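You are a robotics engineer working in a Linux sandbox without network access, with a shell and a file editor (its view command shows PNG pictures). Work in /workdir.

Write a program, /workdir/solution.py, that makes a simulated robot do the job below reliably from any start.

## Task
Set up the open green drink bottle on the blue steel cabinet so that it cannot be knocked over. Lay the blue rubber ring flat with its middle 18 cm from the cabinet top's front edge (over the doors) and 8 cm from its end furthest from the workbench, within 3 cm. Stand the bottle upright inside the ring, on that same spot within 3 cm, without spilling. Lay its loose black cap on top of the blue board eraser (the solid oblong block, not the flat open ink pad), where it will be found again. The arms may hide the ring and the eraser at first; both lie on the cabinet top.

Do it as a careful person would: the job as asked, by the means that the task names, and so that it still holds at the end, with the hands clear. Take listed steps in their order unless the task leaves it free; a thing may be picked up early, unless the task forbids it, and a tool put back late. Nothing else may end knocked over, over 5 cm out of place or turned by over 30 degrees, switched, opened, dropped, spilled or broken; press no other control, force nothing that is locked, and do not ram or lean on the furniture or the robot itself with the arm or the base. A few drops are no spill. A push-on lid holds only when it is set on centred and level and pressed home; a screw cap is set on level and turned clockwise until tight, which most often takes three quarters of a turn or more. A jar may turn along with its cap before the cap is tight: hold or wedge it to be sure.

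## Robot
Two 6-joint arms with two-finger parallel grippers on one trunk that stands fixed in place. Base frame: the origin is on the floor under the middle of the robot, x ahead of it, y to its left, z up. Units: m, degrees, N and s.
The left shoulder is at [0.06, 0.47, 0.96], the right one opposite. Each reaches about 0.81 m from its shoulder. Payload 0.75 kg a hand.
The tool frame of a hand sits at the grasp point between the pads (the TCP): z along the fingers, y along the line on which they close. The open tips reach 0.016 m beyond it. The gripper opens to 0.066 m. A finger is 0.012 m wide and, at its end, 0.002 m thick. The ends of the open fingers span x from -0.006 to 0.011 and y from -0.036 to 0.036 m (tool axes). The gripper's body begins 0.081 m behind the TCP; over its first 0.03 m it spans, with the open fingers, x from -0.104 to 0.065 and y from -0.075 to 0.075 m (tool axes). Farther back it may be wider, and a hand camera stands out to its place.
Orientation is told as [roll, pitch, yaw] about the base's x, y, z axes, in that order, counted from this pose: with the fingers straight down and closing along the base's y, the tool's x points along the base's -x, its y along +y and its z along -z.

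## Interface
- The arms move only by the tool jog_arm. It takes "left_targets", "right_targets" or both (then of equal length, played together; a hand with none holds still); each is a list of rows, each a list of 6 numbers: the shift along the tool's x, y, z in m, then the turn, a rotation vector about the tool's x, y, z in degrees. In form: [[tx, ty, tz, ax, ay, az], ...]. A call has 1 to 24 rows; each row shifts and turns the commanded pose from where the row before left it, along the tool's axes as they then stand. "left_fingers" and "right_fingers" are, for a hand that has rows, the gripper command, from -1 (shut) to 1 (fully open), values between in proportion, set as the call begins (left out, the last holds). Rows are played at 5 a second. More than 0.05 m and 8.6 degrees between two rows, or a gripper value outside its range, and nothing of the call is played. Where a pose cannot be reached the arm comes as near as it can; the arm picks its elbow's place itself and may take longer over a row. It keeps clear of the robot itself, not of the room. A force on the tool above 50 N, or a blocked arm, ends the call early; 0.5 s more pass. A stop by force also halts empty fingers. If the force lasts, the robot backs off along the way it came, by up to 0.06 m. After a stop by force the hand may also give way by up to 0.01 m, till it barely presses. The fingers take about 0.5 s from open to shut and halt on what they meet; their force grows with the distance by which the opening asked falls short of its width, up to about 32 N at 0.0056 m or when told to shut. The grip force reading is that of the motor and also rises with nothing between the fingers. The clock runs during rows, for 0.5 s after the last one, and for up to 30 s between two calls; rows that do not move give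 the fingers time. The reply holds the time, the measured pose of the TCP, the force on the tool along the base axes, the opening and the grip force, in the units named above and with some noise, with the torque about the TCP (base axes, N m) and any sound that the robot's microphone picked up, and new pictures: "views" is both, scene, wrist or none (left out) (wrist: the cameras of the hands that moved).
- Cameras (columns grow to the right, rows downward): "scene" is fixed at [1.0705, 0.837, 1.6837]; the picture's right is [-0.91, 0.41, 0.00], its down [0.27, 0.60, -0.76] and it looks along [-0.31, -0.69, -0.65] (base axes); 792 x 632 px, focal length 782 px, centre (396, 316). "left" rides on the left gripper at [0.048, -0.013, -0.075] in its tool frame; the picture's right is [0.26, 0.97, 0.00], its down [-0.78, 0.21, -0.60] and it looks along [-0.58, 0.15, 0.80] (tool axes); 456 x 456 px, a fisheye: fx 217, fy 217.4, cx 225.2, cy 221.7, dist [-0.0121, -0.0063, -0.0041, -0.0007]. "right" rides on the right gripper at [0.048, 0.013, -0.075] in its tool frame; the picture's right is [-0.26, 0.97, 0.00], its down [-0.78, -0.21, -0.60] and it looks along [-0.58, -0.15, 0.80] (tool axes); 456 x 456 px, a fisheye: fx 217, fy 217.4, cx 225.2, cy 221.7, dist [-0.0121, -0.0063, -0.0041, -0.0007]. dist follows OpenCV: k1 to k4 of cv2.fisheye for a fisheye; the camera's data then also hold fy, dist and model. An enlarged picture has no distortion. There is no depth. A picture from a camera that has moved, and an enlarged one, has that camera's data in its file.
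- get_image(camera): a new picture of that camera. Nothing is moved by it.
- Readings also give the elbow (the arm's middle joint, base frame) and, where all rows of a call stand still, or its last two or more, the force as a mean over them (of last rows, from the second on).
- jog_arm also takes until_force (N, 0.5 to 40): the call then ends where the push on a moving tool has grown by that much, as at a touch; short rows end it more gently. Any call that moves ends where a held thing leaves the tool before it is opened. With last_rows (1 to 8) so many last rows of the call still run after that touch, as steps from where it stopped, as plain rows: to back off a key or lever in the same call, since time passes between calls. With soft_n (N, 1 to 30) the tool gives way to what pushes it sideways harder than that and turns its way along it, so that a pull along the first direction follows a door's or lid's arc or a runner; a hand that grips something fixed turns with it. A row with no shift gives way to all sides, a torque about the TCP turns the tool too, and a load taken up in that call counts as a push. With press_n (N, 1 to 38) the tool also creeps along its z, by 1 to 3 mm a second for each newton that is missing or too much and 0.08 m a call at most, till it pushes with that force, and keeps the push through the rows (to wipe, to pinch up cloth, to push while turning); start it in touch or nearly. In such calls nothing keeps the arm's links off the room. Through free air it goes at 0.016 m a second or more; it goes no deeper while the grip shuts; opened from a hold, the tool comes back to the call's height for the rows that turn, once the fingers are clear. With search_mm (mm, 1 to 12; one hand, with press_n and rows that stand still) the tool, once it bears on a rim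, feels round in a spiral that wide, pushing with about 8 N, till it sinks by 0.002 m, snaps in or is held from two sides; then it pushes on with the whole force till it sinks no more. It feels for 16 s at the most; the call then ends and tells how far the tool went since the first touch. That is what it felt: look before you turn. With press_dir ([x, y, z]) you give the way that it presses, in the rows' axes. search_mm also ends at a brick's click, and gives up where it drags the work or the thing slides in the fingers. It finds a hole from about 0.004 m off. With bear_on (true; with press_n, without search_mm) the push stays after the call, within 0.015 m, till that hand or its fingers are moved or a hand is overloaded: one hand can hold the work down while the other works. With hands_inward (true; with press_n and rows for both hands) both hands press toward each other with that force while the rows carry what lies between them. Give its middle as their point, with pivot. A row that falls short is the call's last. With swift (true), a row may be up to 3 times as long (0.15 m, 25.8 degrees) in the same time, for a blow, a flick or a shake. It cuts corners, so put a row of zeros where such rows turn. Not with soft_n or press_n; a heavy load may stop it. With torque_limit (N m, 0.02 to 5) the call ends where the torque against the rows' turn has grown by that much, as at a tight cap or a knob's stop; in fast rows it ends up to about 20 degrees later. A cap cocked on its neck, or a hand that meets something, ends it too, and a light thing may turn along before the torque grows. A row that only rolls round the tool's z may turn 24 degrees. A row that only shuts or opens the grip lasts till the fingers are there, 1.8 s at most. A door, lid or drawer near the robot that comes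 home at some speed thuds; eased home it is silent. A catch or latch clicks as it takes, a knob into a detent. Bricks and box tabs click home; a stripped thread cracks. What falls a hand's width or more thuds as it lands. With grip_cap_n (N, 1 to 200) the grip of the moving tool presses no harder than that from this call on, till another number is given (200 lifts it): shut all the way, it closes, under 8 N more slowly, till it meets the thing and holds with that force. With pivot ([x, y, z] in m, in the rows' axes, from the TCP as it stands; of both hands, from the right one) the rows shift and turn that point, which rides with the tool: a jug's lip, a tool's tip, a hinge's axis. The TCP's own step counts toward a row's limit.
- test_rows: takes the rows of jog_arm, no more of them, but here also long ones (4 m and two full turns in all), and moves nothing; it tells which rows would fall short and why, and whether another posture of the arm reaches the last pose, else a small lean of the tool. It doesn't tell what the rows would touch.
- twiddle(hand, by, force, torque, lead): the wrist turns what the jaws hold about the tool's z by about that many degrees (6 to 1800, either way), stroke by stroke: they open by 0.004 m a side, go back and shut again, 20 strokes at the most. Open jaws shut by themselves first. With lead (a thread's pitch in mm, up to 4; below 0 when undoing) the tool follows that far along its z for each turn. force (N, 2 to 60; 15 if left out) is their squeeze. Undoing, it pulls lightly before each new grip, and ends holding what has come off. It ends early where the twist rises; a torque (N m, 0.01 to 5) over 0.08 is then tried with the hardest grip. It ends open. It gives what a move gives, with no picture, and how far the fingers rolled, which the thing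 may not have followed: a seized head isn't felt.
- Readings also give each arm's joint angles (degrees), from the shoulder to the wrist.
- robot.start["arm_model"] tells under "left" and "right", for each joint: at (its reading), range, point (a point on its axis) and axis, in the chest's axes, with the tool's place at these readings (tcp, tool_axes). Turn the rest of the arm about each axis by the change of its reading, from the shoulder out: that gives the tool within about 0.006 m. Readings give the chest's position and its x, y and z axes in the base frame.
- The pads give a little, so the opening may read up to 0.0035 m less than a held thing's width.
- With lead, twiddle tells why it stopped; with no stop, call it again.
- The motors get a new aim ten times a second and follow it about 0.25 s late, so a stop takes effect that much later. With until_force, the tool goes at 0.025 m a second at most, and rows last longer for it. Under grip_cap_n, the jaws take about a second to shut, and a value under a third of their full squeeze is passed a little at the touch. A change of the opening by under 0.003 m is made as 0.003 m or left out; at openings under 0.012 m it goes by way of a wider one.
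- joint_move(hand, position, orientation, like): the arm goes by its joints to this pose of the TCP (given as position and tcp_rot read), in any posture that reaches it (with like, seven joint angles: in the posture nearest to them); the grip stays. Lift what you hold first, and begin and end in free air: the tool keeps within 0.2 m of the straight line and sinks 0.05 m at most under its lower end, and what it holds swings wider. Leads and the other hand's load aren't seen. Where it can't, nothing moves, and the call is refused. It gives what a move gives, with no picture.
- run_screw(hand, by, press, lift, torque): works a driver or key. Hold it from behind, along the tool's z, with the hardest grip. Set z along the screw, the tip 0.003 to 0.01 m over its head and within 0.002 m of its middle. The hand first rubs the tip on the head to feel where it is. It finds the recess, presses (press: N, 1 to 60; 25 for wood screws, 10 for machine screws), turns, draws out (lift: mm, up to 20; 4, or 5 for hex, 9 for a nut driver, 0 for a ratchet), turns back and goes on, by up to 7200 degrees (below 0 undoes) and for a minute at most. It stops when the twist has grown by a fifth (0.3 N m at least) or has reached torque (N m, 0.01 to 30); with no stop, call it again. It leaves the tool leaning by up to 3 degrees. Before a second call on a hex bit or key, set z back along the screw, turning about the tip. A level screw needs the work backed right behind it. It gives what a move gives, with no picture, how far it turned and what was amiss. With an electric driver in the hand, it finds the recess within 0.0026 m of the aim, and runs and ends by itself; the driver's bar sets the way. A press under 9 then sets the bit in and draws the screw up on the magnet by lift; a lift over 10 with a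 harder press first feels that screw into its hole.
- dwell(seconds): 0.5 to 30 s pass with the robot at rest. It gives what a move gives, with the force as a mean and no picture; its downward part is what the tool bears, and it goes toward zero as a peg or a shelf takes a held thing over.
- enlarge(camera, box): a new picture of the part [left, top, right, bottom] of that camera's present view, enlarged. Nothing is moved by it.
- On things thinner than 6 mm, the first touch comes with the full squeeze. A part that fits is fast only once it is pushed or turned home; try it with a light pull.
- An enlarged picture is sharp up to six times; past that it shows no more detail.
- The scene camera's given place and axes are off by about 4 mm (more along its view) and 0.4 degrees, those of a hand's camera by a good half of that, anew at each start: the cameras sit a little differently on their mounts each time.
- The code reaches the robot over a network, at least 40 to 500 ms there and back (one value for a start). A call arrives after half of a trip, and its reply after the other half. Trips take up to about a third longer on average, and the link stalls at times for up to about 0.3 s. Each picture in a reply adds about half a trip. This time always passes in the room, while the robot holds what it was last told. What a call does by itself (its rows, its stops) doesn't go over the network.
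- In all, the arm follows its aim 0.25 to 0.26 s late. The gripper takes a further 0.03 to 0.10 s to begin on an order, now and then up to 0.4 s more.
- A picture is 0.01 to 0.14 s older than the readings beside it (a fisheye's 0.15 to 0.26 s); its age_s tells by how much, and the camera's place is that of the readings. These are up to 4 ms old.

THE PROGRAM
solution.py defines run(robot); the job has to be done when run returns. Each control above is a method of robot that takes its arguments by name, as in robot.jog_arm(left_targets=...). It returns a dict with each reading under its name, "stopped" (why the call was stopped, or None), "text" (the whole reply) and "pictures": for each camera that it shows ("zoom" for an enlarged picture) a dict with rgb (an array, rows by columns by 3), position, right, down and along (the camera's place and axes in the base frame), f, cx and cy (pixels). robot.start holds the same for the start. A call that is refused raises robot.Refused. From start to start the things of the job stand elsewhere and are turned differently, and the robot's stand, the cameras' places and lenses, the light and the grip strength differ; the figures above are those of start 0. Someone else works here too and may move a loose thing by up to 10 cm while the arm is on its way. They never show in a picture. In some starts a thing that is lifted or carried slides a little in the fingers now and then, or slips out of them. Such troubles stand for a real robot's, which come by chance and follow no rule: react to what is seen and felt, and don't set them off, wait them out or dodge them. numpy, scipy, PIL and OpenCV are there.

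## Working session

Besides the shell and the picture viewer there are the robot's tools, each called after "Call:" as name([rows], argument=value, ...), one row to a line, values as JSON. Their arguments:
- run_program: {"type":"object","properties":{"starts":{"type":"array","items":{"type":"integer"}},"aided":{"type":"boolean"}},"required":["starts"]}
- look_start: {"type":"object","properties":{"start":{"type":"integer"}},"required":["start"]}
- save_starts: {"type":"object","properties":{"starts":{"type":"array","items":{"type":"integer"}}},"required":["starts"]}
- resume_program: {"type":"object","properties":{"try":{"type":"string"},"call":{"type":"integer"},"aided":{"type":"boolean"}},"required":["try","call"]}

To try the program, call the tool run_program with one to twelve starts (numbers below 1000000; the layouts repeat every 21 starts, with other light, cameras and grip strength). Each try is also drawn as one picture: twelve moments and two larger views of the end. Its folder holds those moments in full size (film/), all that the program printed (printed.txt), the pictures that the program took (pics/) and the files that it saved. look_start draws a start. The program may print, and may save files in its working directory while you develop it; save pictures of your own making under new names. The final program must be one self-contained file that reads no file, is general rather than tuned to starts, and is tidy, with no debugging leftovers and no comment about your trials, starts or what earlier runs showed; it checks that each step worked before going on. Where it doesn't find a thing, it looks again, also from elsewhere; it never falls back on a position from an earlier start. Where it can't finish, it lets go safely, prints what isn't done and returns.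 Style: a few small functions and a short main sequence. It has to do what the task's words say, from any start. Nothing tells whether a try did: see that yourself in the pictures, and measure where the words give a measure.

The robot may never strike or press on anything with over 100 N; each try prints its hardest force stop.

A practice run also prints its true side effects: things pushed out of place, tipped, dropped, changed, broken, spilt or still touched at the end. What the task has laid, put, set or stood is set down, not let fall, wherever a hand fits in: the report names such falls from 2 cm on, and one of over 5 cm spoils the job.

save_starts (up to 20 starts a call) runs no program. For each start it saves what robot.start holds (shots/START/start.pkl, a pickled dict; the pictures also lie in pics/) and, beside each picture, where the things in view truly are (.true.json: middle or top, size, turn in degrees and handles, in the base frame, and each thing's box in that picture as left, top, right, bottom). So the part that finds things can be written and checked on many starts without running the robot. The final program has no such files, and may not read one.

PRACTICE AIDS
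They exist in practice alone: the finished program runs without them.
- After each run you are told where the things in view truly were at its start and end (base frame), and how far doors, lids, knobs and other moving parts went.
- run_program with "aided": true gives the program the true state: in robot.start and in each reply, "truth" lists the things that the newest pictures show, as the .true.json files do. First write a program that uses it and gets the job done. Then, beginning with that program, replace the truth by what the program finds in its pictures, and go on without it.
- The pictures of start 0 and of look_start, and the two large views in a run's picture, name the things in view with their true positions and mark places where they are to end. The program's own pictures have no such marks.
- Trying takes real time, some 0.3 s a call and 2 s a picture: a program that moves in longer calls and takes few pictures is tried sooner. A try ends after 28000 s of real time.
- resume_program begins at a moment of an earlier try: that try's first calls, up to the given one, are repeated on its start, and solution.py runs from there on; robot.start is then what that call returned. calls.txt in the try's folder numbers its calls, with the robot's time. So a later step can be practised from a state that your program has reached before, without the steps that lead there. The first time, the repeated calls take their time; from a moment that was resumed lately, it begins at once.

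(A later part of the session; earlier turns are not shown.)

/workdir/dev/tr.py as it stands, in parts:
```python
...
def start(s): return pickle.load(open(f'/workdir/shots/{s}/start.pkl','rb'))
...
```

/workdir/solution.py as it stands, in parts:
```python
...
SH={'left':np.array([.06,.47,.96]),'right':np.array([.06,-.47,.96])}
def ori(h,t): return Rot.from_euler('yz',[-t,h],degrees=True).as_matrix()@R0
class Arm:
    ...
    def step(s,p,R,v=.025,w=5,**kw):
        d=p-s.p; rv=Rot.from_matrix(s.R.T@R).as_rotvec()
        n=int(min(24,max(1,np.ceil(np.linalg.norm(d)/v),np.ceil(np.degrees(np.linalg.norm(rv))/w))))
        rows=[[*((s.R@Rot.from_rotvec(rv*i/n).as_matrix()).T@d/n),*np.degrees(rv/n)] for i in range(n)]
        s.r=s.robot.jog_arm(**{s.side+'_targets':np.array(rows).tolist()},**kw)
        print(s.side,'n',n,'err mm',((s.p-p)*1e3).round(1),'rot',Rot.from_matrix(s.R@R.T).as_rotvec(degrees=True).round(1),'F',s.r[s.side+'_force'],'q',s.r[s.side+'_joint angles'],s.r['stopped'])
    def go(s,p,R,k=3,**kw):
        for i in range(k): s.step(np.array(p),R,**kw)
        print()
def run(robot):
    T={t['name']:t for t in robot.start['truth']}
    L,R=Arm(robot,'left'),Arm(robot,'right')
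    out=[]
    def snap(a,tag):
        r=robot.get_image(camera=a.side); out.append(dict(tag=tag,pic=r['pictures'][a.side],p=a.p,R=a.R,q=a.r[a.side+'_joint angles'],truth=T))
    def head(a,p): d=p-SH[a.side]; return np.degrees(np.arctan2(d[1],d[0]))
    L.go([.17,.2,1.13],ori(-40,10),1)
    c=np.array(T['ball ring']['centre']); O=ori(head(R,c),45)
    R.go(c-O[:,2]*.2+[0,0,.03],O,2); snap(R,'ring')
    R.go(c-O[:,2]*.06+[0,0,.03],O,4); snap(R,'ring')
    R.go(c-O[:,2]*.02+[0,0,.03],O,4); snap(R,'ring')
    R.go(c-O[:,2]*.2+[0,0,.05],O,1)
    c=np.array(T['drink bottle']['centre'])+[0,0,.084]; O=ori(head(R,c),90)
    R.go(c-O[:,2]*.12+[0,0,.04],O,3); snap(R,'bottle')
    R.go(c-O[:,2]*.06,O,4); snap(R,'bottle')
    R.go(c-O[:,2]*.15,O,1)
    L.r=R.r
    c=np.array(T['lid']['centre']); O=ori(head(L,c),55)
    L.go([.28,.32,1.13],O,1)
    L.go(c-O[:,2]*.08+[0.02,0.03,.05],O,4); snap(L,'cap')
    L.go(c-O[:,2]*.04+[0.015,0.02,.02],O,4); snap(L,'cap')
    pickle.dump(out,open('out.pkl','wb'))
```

Call:
run_program(starts=[0], aided=true)

```text
start 0: the program ran to its end; ended at 38 s after 36 calls; force stops 0; side effects: none; picture: runs/003_start0/film.png
truly, at the start (base frame, m): ball ring middle [0.627, -0.137, 0.91], turned 139.0 degrees; steel cabinet top top [0.778, 0.151, 0.9], turned -136.0 degrees; drink bottle middle [0.414, 0.055, 0.994], turned -119.0 degrees; lid middle [0.501, 0.138, 0.908], turned 134.0 degrees; board eraser middle [0.671, 0.085, 0.915], turned -31.0 degrees
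truly, at the end (base frame, m): ball ring middle [0.627, -0.137, 0.91], turned 139.0 degrees; steel cabinet top top [0.778, 0.151, 0.9], turned -136.0 degrees; drink bottle middle [0.414, 0.055, 0.994], turned -119.0 degrees; lid middle [0.501, 0.138, 0.908], turned 134.0 degrees; board eraser middle [0.671, 0.085, 0.915], turned -31.0 degrees; index card middle [0.781, 0.351, 0.901], turned -136.0 degrees
28.9, -0.3] None
right n 1 err mm [1.6 0.1 1.2] rot [ 0.2 -0.1 -0.1] F [-6.6, -3.8, 1.4] q [30.3, 33.3, 0.0, 72.6, 0.3, 28.9, -0.3] None
right n 1 err mm [ 1.  -0.1 -0.9] rot [ 0.2 -0.1 -0.1] F [5.7, 3.6, 4.3] q [30.3, 33.3, 0.0, 72.9, 0.3, 28.7, -0.3] None

right n 8 err mm [ 5.2  1.2 -9.9] rot [-0.4  0.9 -0.1] F [12.7, 6.8, 2.9] q [30.2, 4.5, 0.0, 89.1, 0.3, 42.3, -0.3] None

right n 11 err mm [-4.2 -3.3 13.3] rot [ 0.4 -1.2 -0.3] F [1.0, 1.1, 4.8] q [56.5, -3.6, 0.0, 120.4, 1.7, -27.7, -2.4] None
right n 1 err mm [-2.7  2.   0.1] rot [ 0.1 -0.1  0.3] F [-1.9, -0.6, 4.5] q [56.4, -1.7, 0.0, 120.4, 0.1, -28.8, -0.2] None
right n 1 err mm [-0.2  0.6  0. ] rot [ 0.  -0.1 -0. ] F [-0.3, 0.5, 5.9] q [56.1, -1.7, 0.0, 120.4, 0.1, -28.8, -0.2] None

right n 3 err mm [-1.4 -2.3 -5.7] rot [-0.8  0.3 -0. ] F [-7.3, -9.0, 2.8] q [56.0, 12.0, 0.0, 111.5, 0.0, -32.7, -0.3] None
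right n 1 err mm [0.4 0.6 0.5] rot [ 0.  -0.   0.1] F [-8.9, -9.9, -0.2] q [56.0, 12.2, 0.0, 110.5, -0.3, -32.7, 0.2] None
right n 1 err mm [0.7 0.5 0.5] rot [ 0.  -0.   0.2] F [-7.2, -7.2, 1.2] q [55.9, 12.2, 0.0, 110.5, -0.4, -32.7, 0.3] None
right n 1 err mm [ 2.2 -0.7  2. ] rot [ 0.7 -0.  -0.4] F [0.0, -2.9, 4.7] q [55.9, 12.3, 0.0, 110.5, 0.7, -33.3, -0.2] None

right n 4 err mm [  2.5   3.3 -11.4] rot [-1.   0.7 -0.1] F [8.2, 8.9, -3.1] q [56.1, -0.8, 0.0, 130.1, 0.2, -38.0, -0.2] None

left n 10 err mm [-0.2  0.9  1.1] rot [-0.5  0.5 -0.3] F [5.4, -5.2, 10.2] q [28.3, -50.3, 0.0, 131.0, 11.0, 45.4, -12.4] None

left n 11 err mm [-2.7  3.6  1.5] rot [-0.1  0.3  0.1] F [-11.1, 5.7, 0.9] q [30.3, -1.1, 0.0, 119.0, 36.6, 9.3, -39.9] None
left n 1 err mm [ 0.1 -0.6 -0.6] rot [-0.1  0.1  0.1] F [-11.4, 7.5, 1.5] q [30.7, -0.1, 0.0, 118.4, 36.9, 8.6, -40.0] None
left n 1 err mm [-0.  -2.7  0.4] rot [-0.2 -0.4 -0.5] F [-12.6, 4.6, 0.4] q [30.7, 0.0, 0.0, 118.3, 40.9, 8.6, -44.5] None
left n 1 err mm [ 1.1 -0.1 -0.6] rot [-0.1 -0.1  0.1] F [-5.5, 2.2, -1.2] q [30.6, 0.0, 0.0, 118.3, 37.3, 8.5, -40.7] None

left n 3 err mm [1.5 2.7 2.9] rot [ 0.6 -0.2 -0. ] F [-8.4, 5.9, 3.8] q [32.6, 10.4, 0.0, 115.3, 97.7, 3.3, -100.8] None
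left n 1 err mm [ 0.9 -0.2  2.1] rot [-0.1 -0.1  0.2] F [-5.3, 4.7, 3.3] q [33.0, 10.7, 0.0, 115.3, 108.6, 3.3, -110.8] None
left n 1 err mm [ 2.1 -1.   2.4] rot [-0.5 -0.5  0.4] F [-0.8, -1.2, 2.4] q [33.0, 10.9, 0.0, 115.3, 119.9, 3.6, -122.0] None
left n 1 err mm [ 0.9 -0.5  0.4] rot [-0.3 -0.3  0.3] F [0.5, -3.1, 1.4] q [33.0, 10.9, 0.0, 115.5, 119.1, 3.6, -121.3] None
```

```bash
cd /workdir; head -14 runs/003_start0/printed.txt; cat > dev/cam.py <<'E'
import numpy as np,cv2
def project(pic,P):
    M=np.array([pic['right'],pic['down'],pic['along']])
    q=(np.asarray(P)-pic['position'])@M.T
    if pic.get('model')=='fisheye':
        r=np.hypot(q[...,0],q[...,1])+1e-12; t=np.arctan2(r,q[...,2]); k=pic['dist']
        s=t*(1+k[0]*t**2+k[1]*t**4+k[2]*t**6+k[3]*t**8)/r
    else: s=1/q[...,2]
    return np.stack([pic['cx']+pic['f']*s*q[...,0],pic['cy']+pic.get('fy',pic['f'])*s*q[...,1]],-1)-0.5
def circ(c,r,n=60):
    a=np.linspace(0,2*np.pi,n,endpoint=False); return np.array(c)+r*np.c_[np.cos(a),np.sin(a),0*a]
def montage(ims,n,name):
    h=max(i.shape[0] for i in ims); w=max(i.shape[1] for i in ims)
    M=np.zeros((h*((len(ims)+n-1)//n),w*n,3),np.uint8)
    for k,i in enumerate(ims): M[k//n*h:k//n*h+i.shape[0],k%n*w:k%n*w+i.shape[1]]=i
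    cv2.imwrite(name,M)
E
cd dev; python3 -c "
from cam import *
import pickle
o=pickle.load(open('../runs/003_start0/out.pkl','rb'));ims=[]
for e in o:
    im=e['pic']['rgb'][:,:,::-1].copy();T=e['truth']
    for P in (circ(T['ball ring']['centre'],.052),circ(np.array(T['drink bottle']['centre'])+[0,0,.094],.027),circ(np.array(T['lid']['centre'])+[0,0,.008],.03),[e['p']]):
        for u in project(e['pic'],P): cv2.circle(im,tuple(np.round(u).astype(int)),1,(0,255,255),-1)
    ims.append(im)
montage(ims,4,'a.png')
"
```

```text
left n 9 err mm [ 1.4 -1.8 -1.7] rot [ 0.4 -0.1  0.4] F [4.6, -11.6, 10.1] q [71.4, -16.6, 0.0, 95.0, -5.4, 93.5, 31.0] None

right n 11 err mm [ 0.2  1.8 -7.2] rot [-0.1  1.2 -0.1] F [10.1, 7.2, 3.7] q [30.5, 4.1, 0.0, 92.9, 0.5, 39.2, 0.1] None
right n 1 err mm [ 1.3  0.  -3.9] rot [0.3 0.4 0.5] F [13.1, 8.8, 4.3] q [30.0, 3.8, 0.0, 93.2, 1.5, 38.3, -1.6] None

right n 6 err mm [-1.6 -5.  13.2] rot [ 0.2 -0.7 -0.1] F [-13.0, -8.7, -1.0] q [30.1, 24.2, 0.0, 80.1, 0.2, 30.0, -0.5] None
right n 1 err mm [0.9 0.4 0.6] rot [ 0.2 -0.3 -0.1] F [-13.1, -8.7, -0.4] q [30.4, 26.0, 0.0, 79.5, -0.2, 29.2, 0.3] None
right n 1 err mm [0.8 1.3 0.8] rot [-0.1 -0.2 -0.2] F [-14.0, -9.3, -3.6] q [30.6, 26.1, 0.0, 79.1, -0.7, 29.7, 0.7] None
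right n 1 err mm [1.  1.5 1. ] rot [-0.1 -0.2 -0.2] F [3.2, 1.0, 3.9] q [30.6, 26.2, 0.0, 78.9, -0.7, 29.8, 0.7] None

right n 2 err mm [-3.8 -0.3 -2.3] rot [-0.2  0.3  0.4] F [-15.8, -6.8, 0.1] q [30.5, 32.8, 0.0, 73.8, 0.5, 28.9, -0.7] None
right n 1 err mm [0.7 1.5 1. ] rot [ 0.2 -0.1  0.1] F [-16.9, -9.2, -1.6] q [30.5, 33.3, 0.0, 72.6, 0.2, 28.9, -0.3] None
right n 1 err mm [1.6 0.1 1.2] rot [ 0.2 -0.1 -0.1] F [-6.6, -3.8, 1.4] q [30.3, 33.3, 0.0, 72.6, 0.3, 28.9, -0.3] None
right n 1 err mm [ 1.  -0.1 -0.9] rot [ 0.2 -0.1 -0.1] F [5.7, 3.6, 4.3] q [30.3, 33.3, 0.0, 72.9, 0.3, 28.7, -0.3] None
```

View /workdir/dev/a.png

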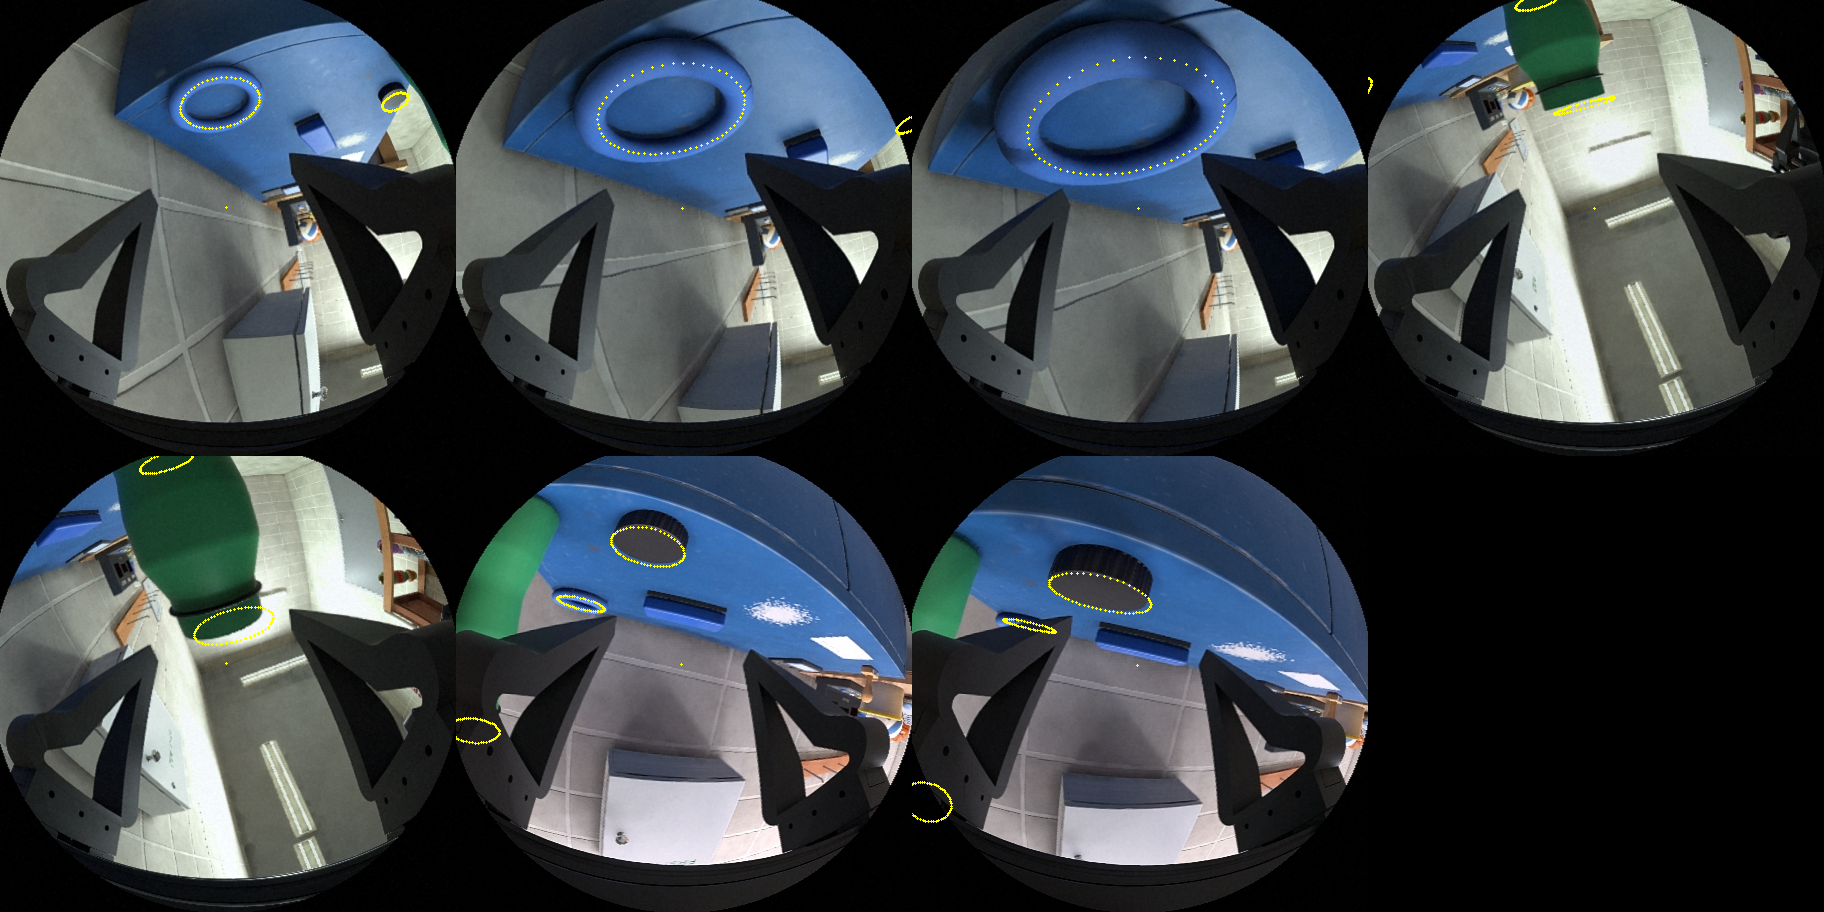

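View /workdir/runs/003_start0/film.png

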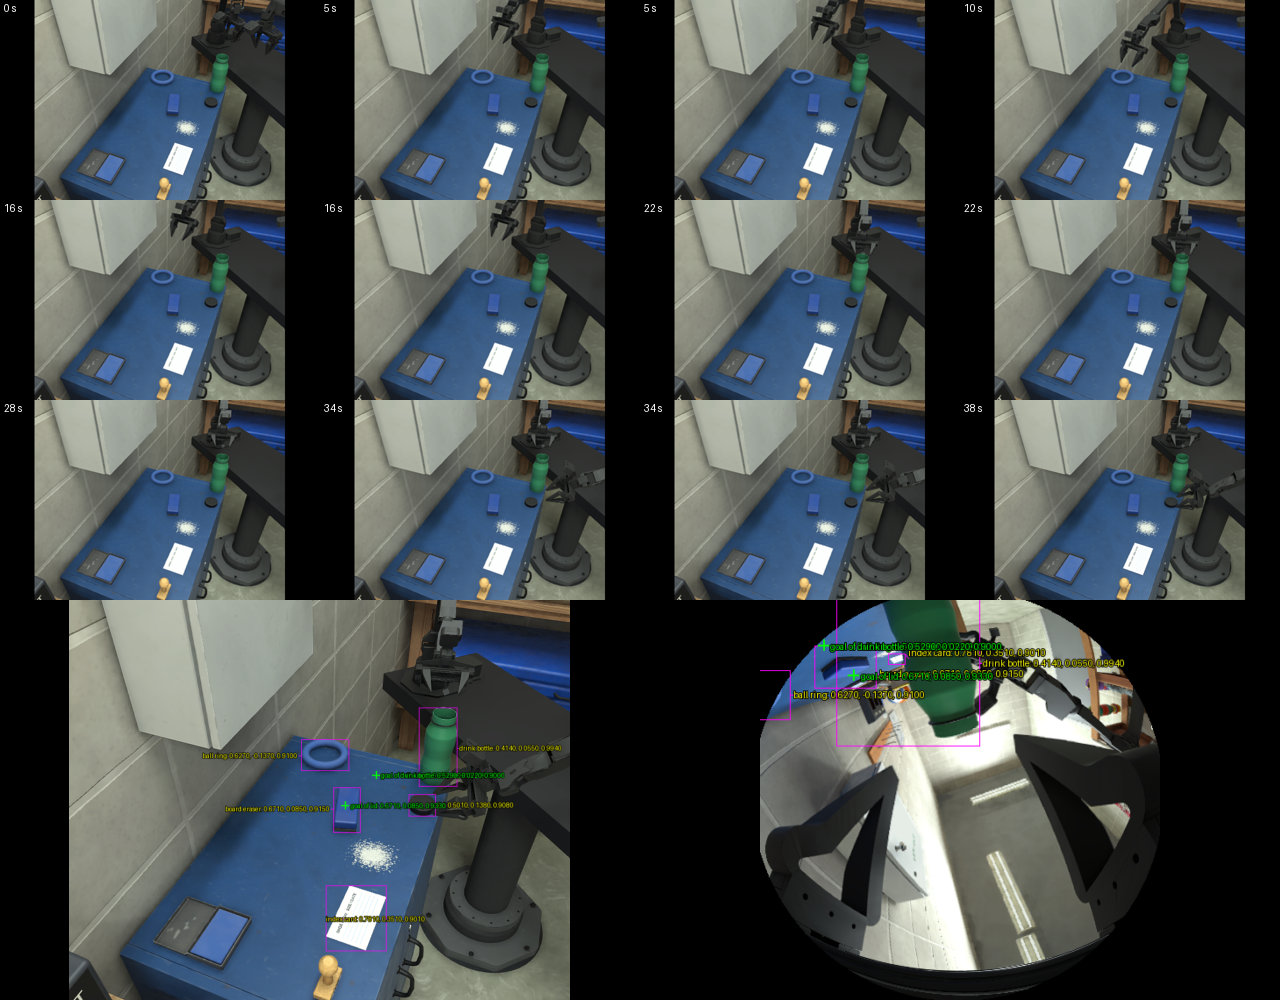

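```bash
cd /workdir; python3 - <<'E'
s=open('solution.py').read()
s=s[:s.index('def run(robot)')]
s=s.replace("        print(s.side,'n'","        LOG.append((s.side,'n'").replace("s.r['stopped'])","s.r['stopped']))").replace("        print()\n","")
s+='''
LOG=[]
def run(robot):
    T={t['name']:t for t in robot.start['truth']}
    L,R=Arm(robot,'left'),Arm(robot,'right')
    out=[]
    def snap(a,tag):
        r=robot.get_image(camera=a.side); out.append(dict(tag=tag,side=a.side,pic=r['pictures'][a.side],p=a.p,R=a.R,q=a.r[a.side+'_joint angles'],truth=T))
    def head(a,p): d=p-SH[a.side]; return np.degrees(np.arctan2(d[1],d[0]))
    L.go([.17,.2,1.13],ori(-60,10),1)
    sc=robot.get_image(camera='scene')['pictures']['scene']; out.append(dict(tag='scene',pic=sc,truth=T))
    for n,rad in (('drink bottle',.11),('ball ring',.085),('lid',.08),('board eraser',.085)):
        q=np.array([sc['right'],sc['down'],sc['along']])@(np.array(T[n]['centre'])-sc['position'])
        u=sc['cx']+sc['f']*q[0]/q[2];v=sc['cy']+sc['f']*q[1]/q[2];h=sc['f']*rad/q[2]
        r=robot.enlarge(camera='scene',box=[int(u-h),int(v-h),int(u+h),int(v+h)])
        out.append(dict(tag='z '+n,pic=r['pictures']['zoom'],truth=T))
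    c=np.array(T['ball ring']['centre']); O=ori(head(R,c),50)
    R.go(c-O[:,2]*.22+[0,0,.03],O,1)
    c=c-O[:,1]*.052
    R.go(c-O[:,2]*.05+[0,0,.02],O,2); snap(R,'ring')
    R.go(c-O[:,2]*.2+[0,0,.05],O,1)
    c=np.array(T['drink bottle']['centre'])+[0,0,.084]; O=ori(head(R,c),88)
    R.go(c-O[:,2]*.14+[0,0,.02],O,1)
    R.go(c-O[:,2]*.06,O,2); snap(R,'bottle')
    R.go(c-O[:,2]*.15,O,1)
    L.r=R.r
    c=np.array(T['lid']['centre']); O=ori(head(L,c),55)
    L.go([.28,.32,1.13],O,1)
    L.go(c-O[:,2]*.04+[0.015,0.02,.02],O,2); snap(L,'cap')
    pickle.dump(out,open('out.pkl','wb'))
    pickle.dump(LOG,open('log.pkl','wb'))
'''
open('solution.py','w').write(s)
E
```

```text
(no output)
```

Call:
run_program(starts=[0,1,3,4,5,7,8,10,12,13,15,16], aided=true)

```text
start 0: the program ran to its end; ended at 26 s after 20 calls; force stops 0; side effects: none; picture: runs/004_start0/film.png
truly, at the start (base frame, m): ball ring middle [0.627, -0.137, 0.91], turned 139.0 degrees; steel cabinet top top [0.778, 0.151, 0.9], turned -136.0 degrees; drink bottle middle [0.414, 0.055, 0.994], turned -119.0 degrees; lid middle [0.501, 0.138, 0.908], turned 134.0 degrees; board eraser middle [0.671, 0.085, 0.915], turned -31.0 degrees
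truly, at the end (base frame, m): ball ring middle [0.627, -0.137, 0.91], turned 139.0 degrees; steel cabinet top top [0.778, 0.151, 0.9], turned -136.0 degrees; drink bottle middle [0.414, 0.055, 0.994], turned -119.0 degrees; lid middle [0.501, 0.138, 0.908], turned 134.0 degrees; board eraser middle [0.671, 0.085, 0.915], turned -31.0 degrees; index card middle [0.781, 0.351, 0.901], turned -136.0 degrees

start 1: the program ran to its end; ended at 29 s after 20 calls; force stops 0; side effects: none; picture: runs/004_start1/film.png
truly, at the start (base frame, m): ball ring middle [0.652, -0.019, 0.905], turned 142.0 degrees; steel cabinet top top [0.768, 0.271, 0.894], turned -128.0 degrees; drink bottle middle [0.428, 0.119, 0.988], turned 119.0 degrees; lid middle [0.495, 0.218, 0.902], turned 142.0 degrees; board eraser middle [0.691, 0.183, 0.909], turned -45.0 degrees
truly, at the end (base frame, m): ball ring middle [0.747, -0.001, 0.905], turned 139.0 degrees; steel cabinet top top [0.768, 0.271, 0.894], turned -128.0 degrees; drink bottle middle [0.428, 0.119, 0.988], turned 119.0 degrees; lid middle [0.495, 0.218, 0.902], turned 142.0 degrees; board eraser middle [0.691, 0.183, 0.909], turned -45.0 degrees; index card middle [0.742, 0.469, 0.896], turned -128.0 degrees

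start 3: the program ran to its end; ended at 30 s after 20 calls; force stops 0; side effects: none; picture: runs/004_start3/film.png
truly, at the start (base frame, m): ball ring middle [0.626, -0.149, 0.914], turned -37.0 degrees; steel cabinet top top [0.781, 0.108, 0.903], turned -137.0 degrees; drink bottle middle [0.409, 0.015, 0.997], turned 153.0 degrees; lid middle [0.503, 0.098, 0.911], turned 133.0 degrees; board eraser middle [0.67, 0.032, 0.918], turned -1.0 degrees
truly, at the end (base frame, m): ball ring middle [0.626, -0.149, 0.914], turned -37.0 degrees; steel cabinet top top [0.781, 0.108, 0.903], turned -137.0 degrees; drink bottle middle [0.409, 0.015, 0.997], turned 153.0 degrees; lid middle [0.503, 0.098, 0.911], turned 133.0 degrees; board eraser middle [0.67, 0.032, 0.918], turned -1.0 degrees; index card middle [0.786, 0.307, 0.904], turned -137.0 degrees

start 4: the program ran to its end; ended at 26 s after 20 calls; force stops 0; side effects: none; picture: runs/004_start4/film.png
truly, at the start (base frame, m): ball ring middle [0.645, -0.146, 0.907], turned 136.0 degrees; steel cabinet top top [0.796, 0.093, 0.896], turned -139.0 degrees; drink bottle middle [0.429, 0.012, 0.99], turned -167.0 degrees; lid middle [0.518, 0.092, 0.904], turned 131.0 degrees; board eraser middle [0.691, 0.047, 0.911], turned 72.0 degrees
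truly, at the end (base frame, m): ball ring middle [0.645, -0.146, 0.907], turned 136.0 degrees; steel cabinet top top [0.796, 0.093, 0.896], turned -139.0 degrees; drink bottle middle [0.429, 0.012, 0.99], turned -167.0 degrees; lid middle [0.518, 0.092, 0.904], turned 131.0 degrees; board eraser middle [0.691, 0.047, 0.911], turned 72.0 degrees; index card middle [0.808, 0.292, 0.897], turned -139.0 degrees

start 5: the program ran to its end; ended at 26 s after 20 calls; force stops 0; side effects: none; picture: runs/004_start5/film.png
truly, at the start (base frame, m): ball ring middle [0.623, -0.053, 0.913], turned -118.0 degrees; steel cabinet top top [0.719, 0.231, 0.902], turned -129.0 degrees; drink bottle middle [0.368, 0.087, 0.996], turned -80.0 degrees; lid middle [0.446, 0.18, 0.91], turned 141.0 degrees; board eraser middle [0.632, 0.172, 0.917], turned -91.0 degrees
truly, at the end (base frame, m): ball ring middle [0.623, -0.053, 0.913], turned -118.0 degrees; steel cabinet top top [0.719, 0.231, 0.902], turned -129.0 degrees; drink bottle middle [0.368, 0.087, 0.996], turned -80.0 degrees; lid middle [0.446, 0.18, 0.91], turned 141.0 degrees; board eraser middle [0.632, 0.172, 0.917], turned -91.0 degrees; index card middle [0.695, 0.429, 0.903], turned -129.0 degrees

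start 7: the program ran to its end; ended at 27 s after 20 calls; force stops 0; side effects: none; picture: runs/004_start7/film.png
truly, at the start (base frame, m): ball ring middle [0.628, -0.092, 0.911], turned -131.0 degrees; steel cabinet top top [0.813, 0.154, 0.9], turned -139.0 degrees; drink bottle middle [0.456, 0.085, 0.994], turned 117.0 degrees; lid middle [0.535, 0.154, 0.908], turned 131.0 degrees; board eraser middle [0.682, 0.088, 0.915], turned 97.0 degrees
truly, at the end (base frame, m): ball ring middle [0.628, -0.092, 0.911], turned -131.0 degrees; steel cabinet top top [0.813, 0.154, 0.9], turned -139.0 degrees; drink bottle middle [0.456, 0.085, 0.994], turned 117.0 degrees; lid middle [0.535, 0.154, 0.908], turned 131.0 degrees; board eraser middle [0.682, 0.088, 0.915], turned 97.0 degrees; index card middle [0.825, 0.353, 0.902], turned -139.0 degrees

start 8: the program ran to its end; ended at 28 s after 20 calls; force stops 0; side effects: none; picture: runs/004_start8/film.png
truly, at the start (base frame, m): ball ring middle [0.641, -0.095, 0.909], turned 130.0 degrees; steel cabinet top top [0.813, 0.166, 0.899], turned -140.0 degrees; drink bottle middle [0.462, 0.097, 0.992], turned -173.0 degrees; lid middle [0.536, 0.169, 0.906], turned 130.0 degrees; board eraser middle [0.695, 0.077, 0.913], turned -119.0 degrees
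truly, at the end (base frame, m): ball ring middle [0.641, -0.095, 0.909], turned 130.0 degrees; steel cabinet top top [0.813, 0.166, 0.899], turned -140.0 degrees; drink bottle middle [0.462, 0.097, 0.992], turned -173.0 degrees; lid middle [0.536, 0.169, 0.906], turned 130.0 degrees; board eraser middle [0.695, 0.077, 0.913], turned -119.0 degrees; index card middle [0.829, 0.365, 0.9], turned -140.0 degrees

start 10: the program ran to its end; ended at 26 s after 20 calls; force stops 0; side effects: none; picture: runs/004_start10/film.png
truly, at the start (base frame, m): ball ring middle [0.647, -0.157, 0.909], turned 37.0 degrees; steel cabinet top top [0.753, 0.067, 0.899], turned -141.0 degrees; drink bottle middle [0.396, 0.008, 0.993], turned 121.0 degrees; lid middle [0.476, 0.077, 0.907], turned 129.0 degrees; board eraser middle [0.61, 0.02, 0.914], turned 10.0 degrees
truly, at the end (base frame, m): ball ring middle [0.647, -0.157, 0.909], turned 37.0 degrees; steel cabinet top top [0.753, 0.067, 0.899], turned -141.0 degrees; drink bottle middle [0.396, 0.008, 0.993], turned 121.0 degrees; lid middle [0.476, 0.077, 0.907], turned 129.0 degrees; board eraser middle [0.61, 0.02, 0.914], turned 10.0 degrees; index card middle [0.773, 0.265, 0.9], turned -141.0 degrees

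start 12: the program ran to its end; ended at 28 s after 20 calls; force stops 0; side effects: none; picture: runs/004_start12/film.png
truly, at the start (base frame, m): ball ring middle [0.677, -0.033, 0.914], turned -135.0 degrees; steel cabinet top top [0.784, 0.232, 0.903], turned -132.0 degrees; drink bottle middle [0.429, 0.099, 0.997], turned 143.0 degrees; lid middle [0.509, 0.196, 0.911], turned 138.0 degrees; board eraser middle [0.721, 0.135, 0.918], turned -16.0 degrees
truly, at the end (base frame, m): ball ring middle [0.677, -0.033, 0.914], turned -135.0 degrees; steel cabinet top top [0.784, 0.232, 0.903], turned -132.0 degrees; drink bottle middle [0.429, 0.099, 0.997], turned 143.0 degrees; lid middle [0.509, 0.196, 0.911], turned 138.0 degrees; board eraser middle [0.721, 0.135, 0.918], turned -16.0 degrees; index card middle [0.771, 0.431, 0.904], turned -132.0 degrees

start 13: the program ran to its end; ended at 26 s after 20 calls; force stops 0; side effects: none; picture: runs/004_start13/film.png
truly, at the start (base frame, m): ball ring middle [0.708, -0.141, 0.911], turned 33.0 degrees; steel cabinet top top [0.831, 0.048, 0.9], turned -141.0 degrees; drink bottle middle [0.451, -0.012, 0.994], turned -52.0 degrees; lid middle [0.553, 0.058, 0.908], turned 129.0 degrees; board eraser middle [0.714, 0.098, 0.915], turned 53.0 degrees
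truly, at the end (base frame, m): ball ring middle [0.708, -0.141, 0.911], turned 33.0 degrees; steel cabinet top top [0.831, 0.048, 0.9], turned -141.0 degrees; drink bottle middle [0.451, -0.012, 0.994], turned -52.0 degrees; lid middle [0.553, 0.058, 0.908], turned 129.0 degrees; board eraser middle [0.714, 0.098, 0.915], turned 53.0 degrees; index card middle [0.851, 0.246, 0.901], turned -141.0 degrees

start 15: the program ran to its end; ended at 27 s after 20 calls; force stops 0; side effects: none; picture: runs/004_start15/film.png
truly, at the start (base frame, m): ball ring middle [0.632, -0.086, 0.903], turned -50.0 degrees; steel cabinet top top [0.748, 0.205, 0.893], turned -130.0 degrees; drink bottle middle [0.394, 0.053, 0.987], turned -44.0 degrees; lid middle [0.474, 0.159, 0.901], turned 140.0 degrees; board eraser middle [0.639, 0.109, 0.908], turned -13.0 degrees
truly, at the end (base frame, m): ball ring middle [0.632, -0.086, 0.903], turned -50.0 degrees; steel cabinet top top [0.748, 0.205, 0.893], turned -130.0 degrees; drink bottle middle [0.394, 0.053, 0.987], turned -44.0 degrees; lid middle [0.474, 0.159, 0.901], turned 140.0 degrees; board eraser middle [0.639, 0.109, 0.908], turned -13.0 degrees; index card middle [0.728, 0.404, 0.894], turned -130.0 degrees

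start 16: the program ran to its end; ended at 33 s after 20 calls; force stops 0; side effects: none; picture: runs/004_start16/film.png
truly, at the start (base frame, m): ball ring middle [0.593, -0.026, 0.903], turned 46.0 degrees; steel cabinet top top [0.739, 0.25, 0.893], turned -131.0 degrees; drink bottle middle [0.394, 0.142, 0.986], turned -55.0 degrees; lid middle [0.463, 0.212, 0.9], turned 139.0 degrees; board eraser middle [0.686, 0.148, 0.907], turned 144.0 degrees
truly, at the end (base frame, m): ball ring middle [0.593, -0.026, 0.903], turned 46.0 degrees; steel cabinet top top [0.739, 0.25, 0.893], turned -131.0 degrees; drink bottle middle [0.394, 0.142, 0.986], turned -55.0 degrees; lid middle [0.463, 0.212, 0.9], turned 139.0 degrees; board eraser middle [0.686, 0.148, 0.907], turned 144.0 degrees; index card middle [0.724, 0.449, 0.894], turned -131.0 degrees
```

```bash
cd /workdir/dev; cat > data.py <<'E'
import pickle,glob,re
def load(run='004'):
    D={}
    for f in glob.glob(f'/workdir/runs/{run}_start*/out.pkl'):
        D[int(re.search(r'start(\d+)',f).group(1))]={e['tag']:e for e in pickle.load(open(f,'rb'))}
    return dict(sorted(D.items()))
E
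python3 -c "
from cam import *
from data import *
D=load()
ims=[]
for s in (1,3,7,8,13,15):
    for t in ('z drink bottle','z ball ring','z board eraser','ring','bottle','cap'):
        im=D[s][t]['pic']['rgb'][:,:,::-1]
        if t[0]=='z': im=im[:,80:712]
        ims.append(cv2.resize(im,(310,310),interpolation=cv2.INTER_AREA))
montage(ims,6,'a.png')
"
```

```text
(no output)
```

View /workdir/dev/a.png

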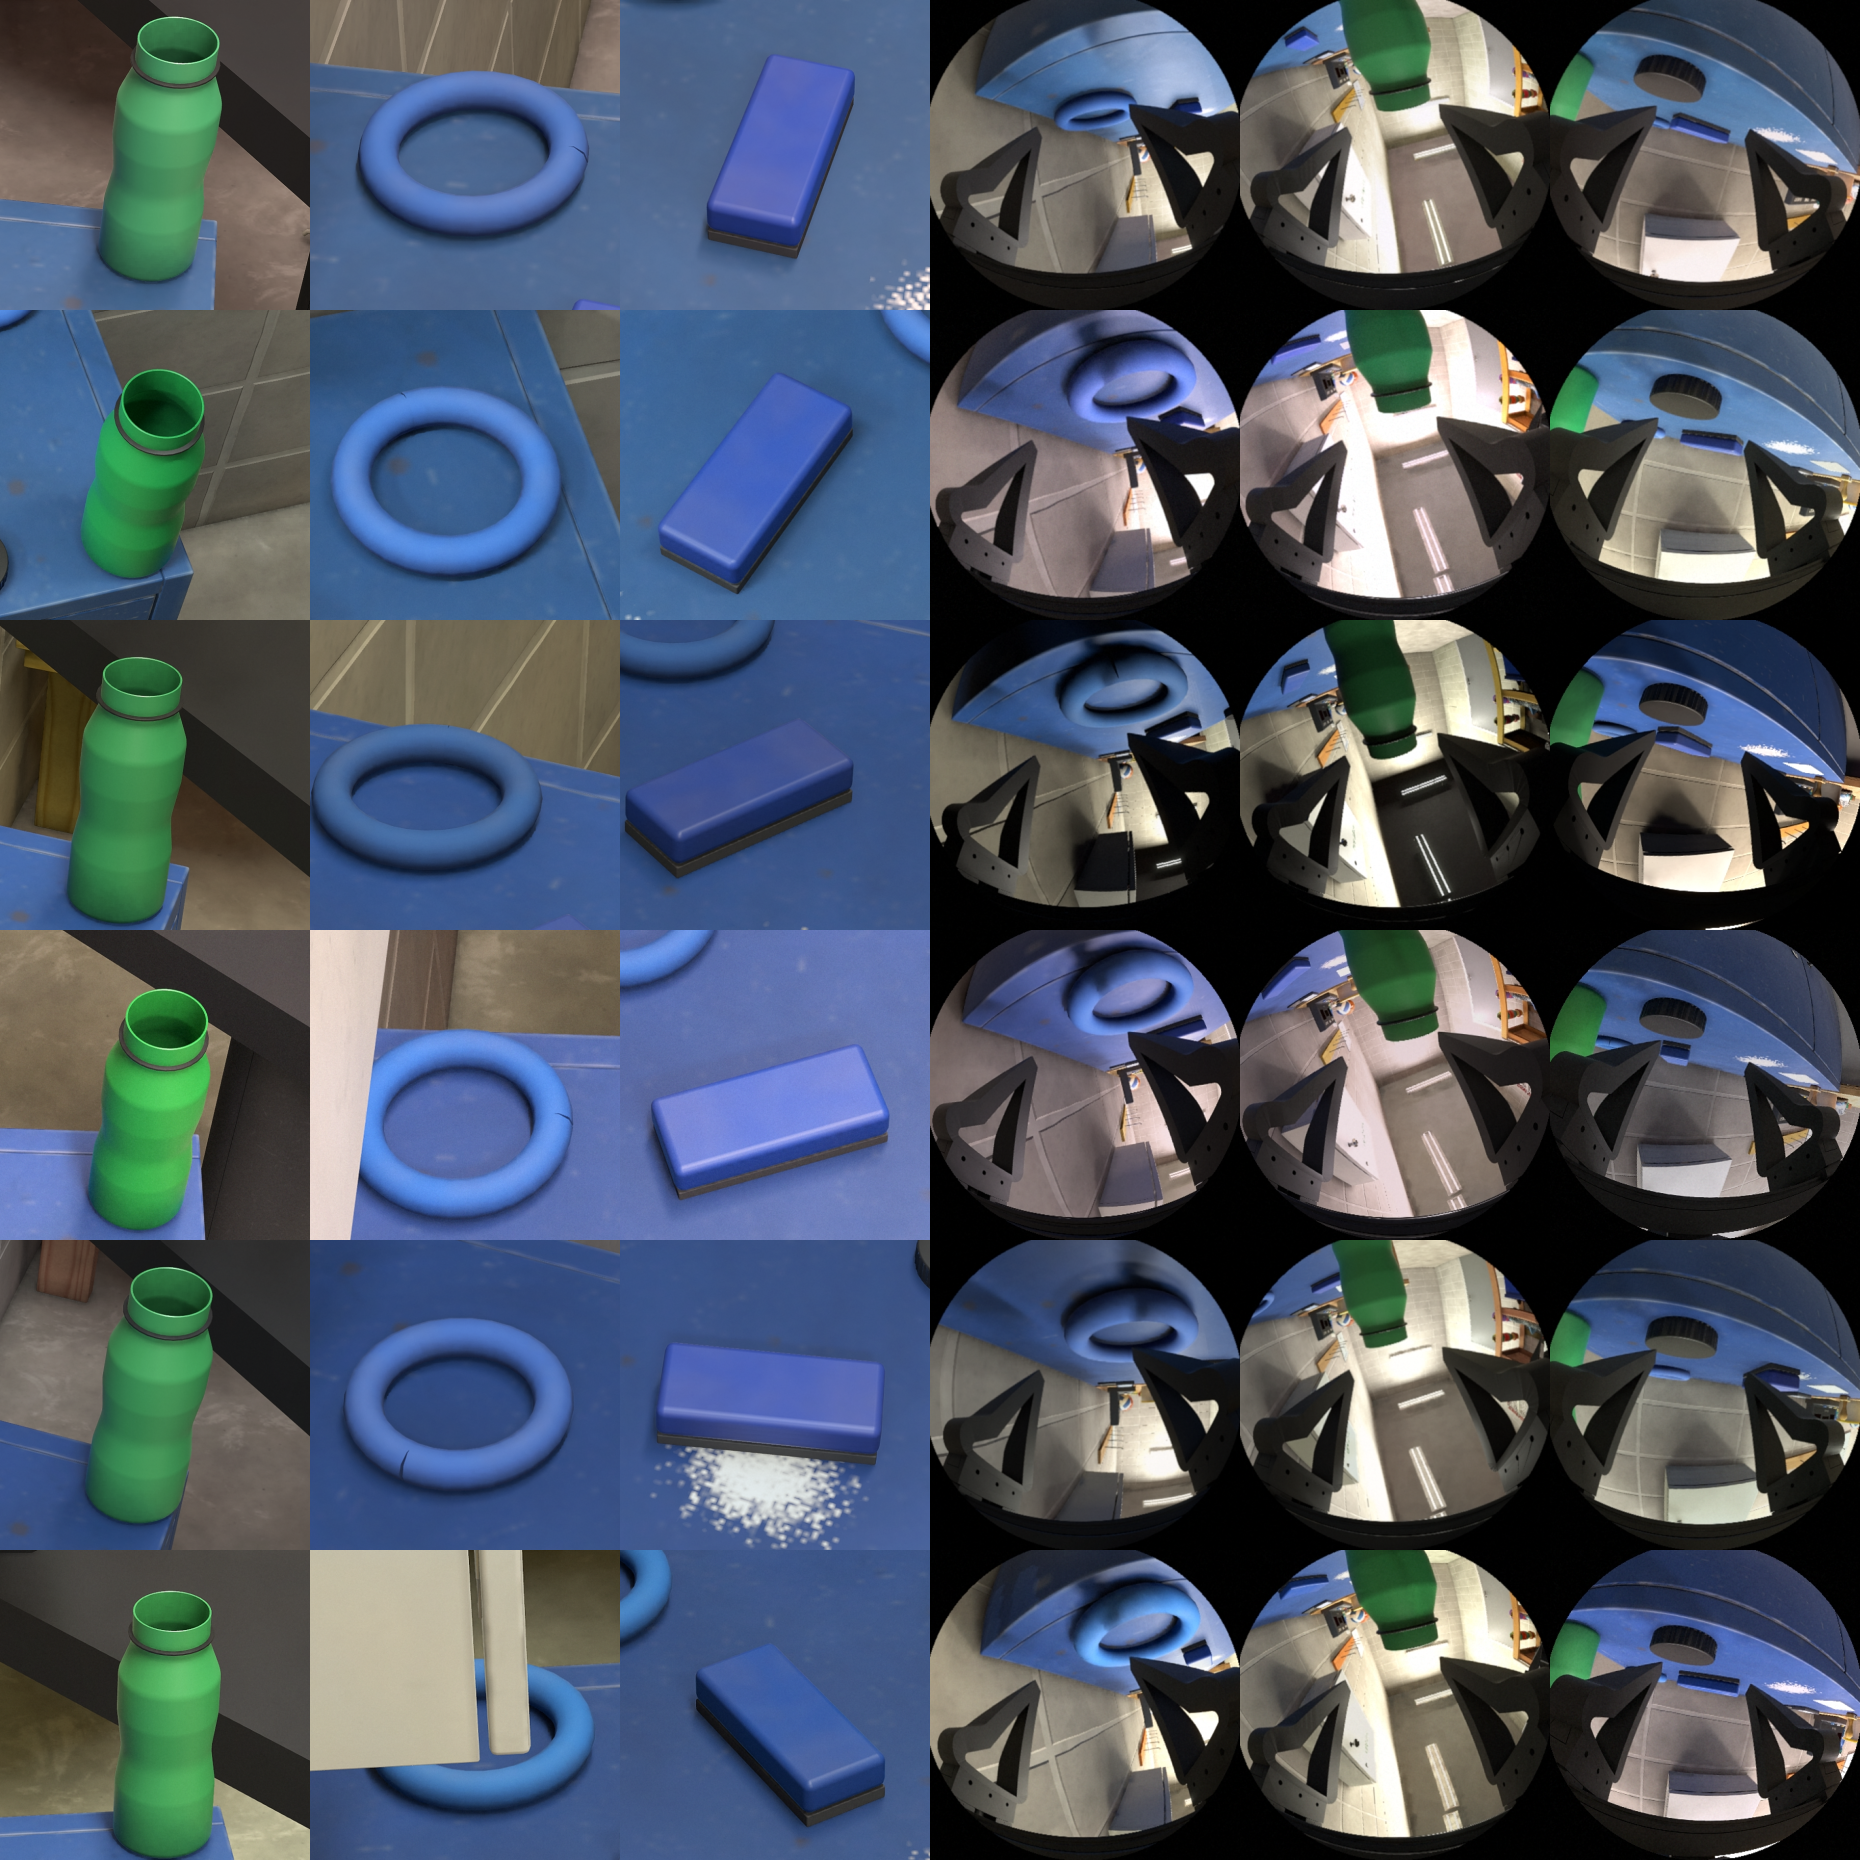

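```bash
cd /workdir/dev; python3 - <<'E'
from cam import *
from data import *
from scipy import ndimage as ndi
D=load()
# carve the bottle's profile (visual hull of a solid of revolution) from low views
from scipy.optimize import minimize
ims=[]
for s in (4,16,7):
    e=D[s]['z drink bottle'];pic=e['pic'];im=pic['rgb'].astype(float)
    c=np.array(e['truth']['drink bottle']['centre'])-[0,0,.094]
    g=((im[...,1]-np.maximum(im[...,0],im[...,2]))/(im[...,1]+10)>0.15)
    # side elevation: picture resampled on the vertical plane through the axis
    d=c-pic['position'];d[2]=0;d/=np.linalg.norm(d);l=np.cross([0,0,1],d)
    ys,xs=np.nonzero(ndi.binary_opening(g,iterations=2))
    top=project(pic,circ(c+[0,0,.188],.0275,200));bot=project(pic,circ(c+[0,0,.002],.035,200))
    dv=((ys.min()-top[:,1].min())+(ys.max()-bot[:,1].max()))/2
    du=xs.mean()-project(pic,c+[0,0,.094])[0]
    Z=(c+[0,0,.094]-pic['position'])@pic['along']
    c=c+(pic['right']*du+pic['down']*dv)*Z/pic['f']
    print(s,du*Z/pic['f'],dv*Z/pic['f'],ys.min()-top[:,1].min()-dv)
    r,z=np.meshgrid(np.arange(-.05,.05,.0002),np.arange(.21,-.03,-.0002))
    uv=project(pic,c+r[...,None]*l+z[...,None]*np.array([0,0,1.])).astype(np.float32)
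    o=cv2.remap(pic['rgb'][:,:,::-1].copy(),uv[...,0],uv[...,1],cv2.INTER_CUBIC)
    for zz in range(0,200,10):
        y=int((.21-zz/1e3)/.0002);cv2.line(o,(0,y),(60,y),(0,255,255));cv2.putText(o,str(zz),(0,y-2),0,.5,(0,255,255))
    for rr in (27,30,33,36):
        cv2.line(o,(250+rr*5,0),(250+rr*5,1200),(255,255,255))
    ims.append(o)
montage(ims,3,'a.png')
E
```

```text
4 0.004782738164158847 -0.011771220269824054 0.4289787581260214
16 0.013437552375205145 -0.0060400459636225515 1.3559919834441168
7 -0.019773241633241196 0.010308708824554914 1.6079413263855713
```

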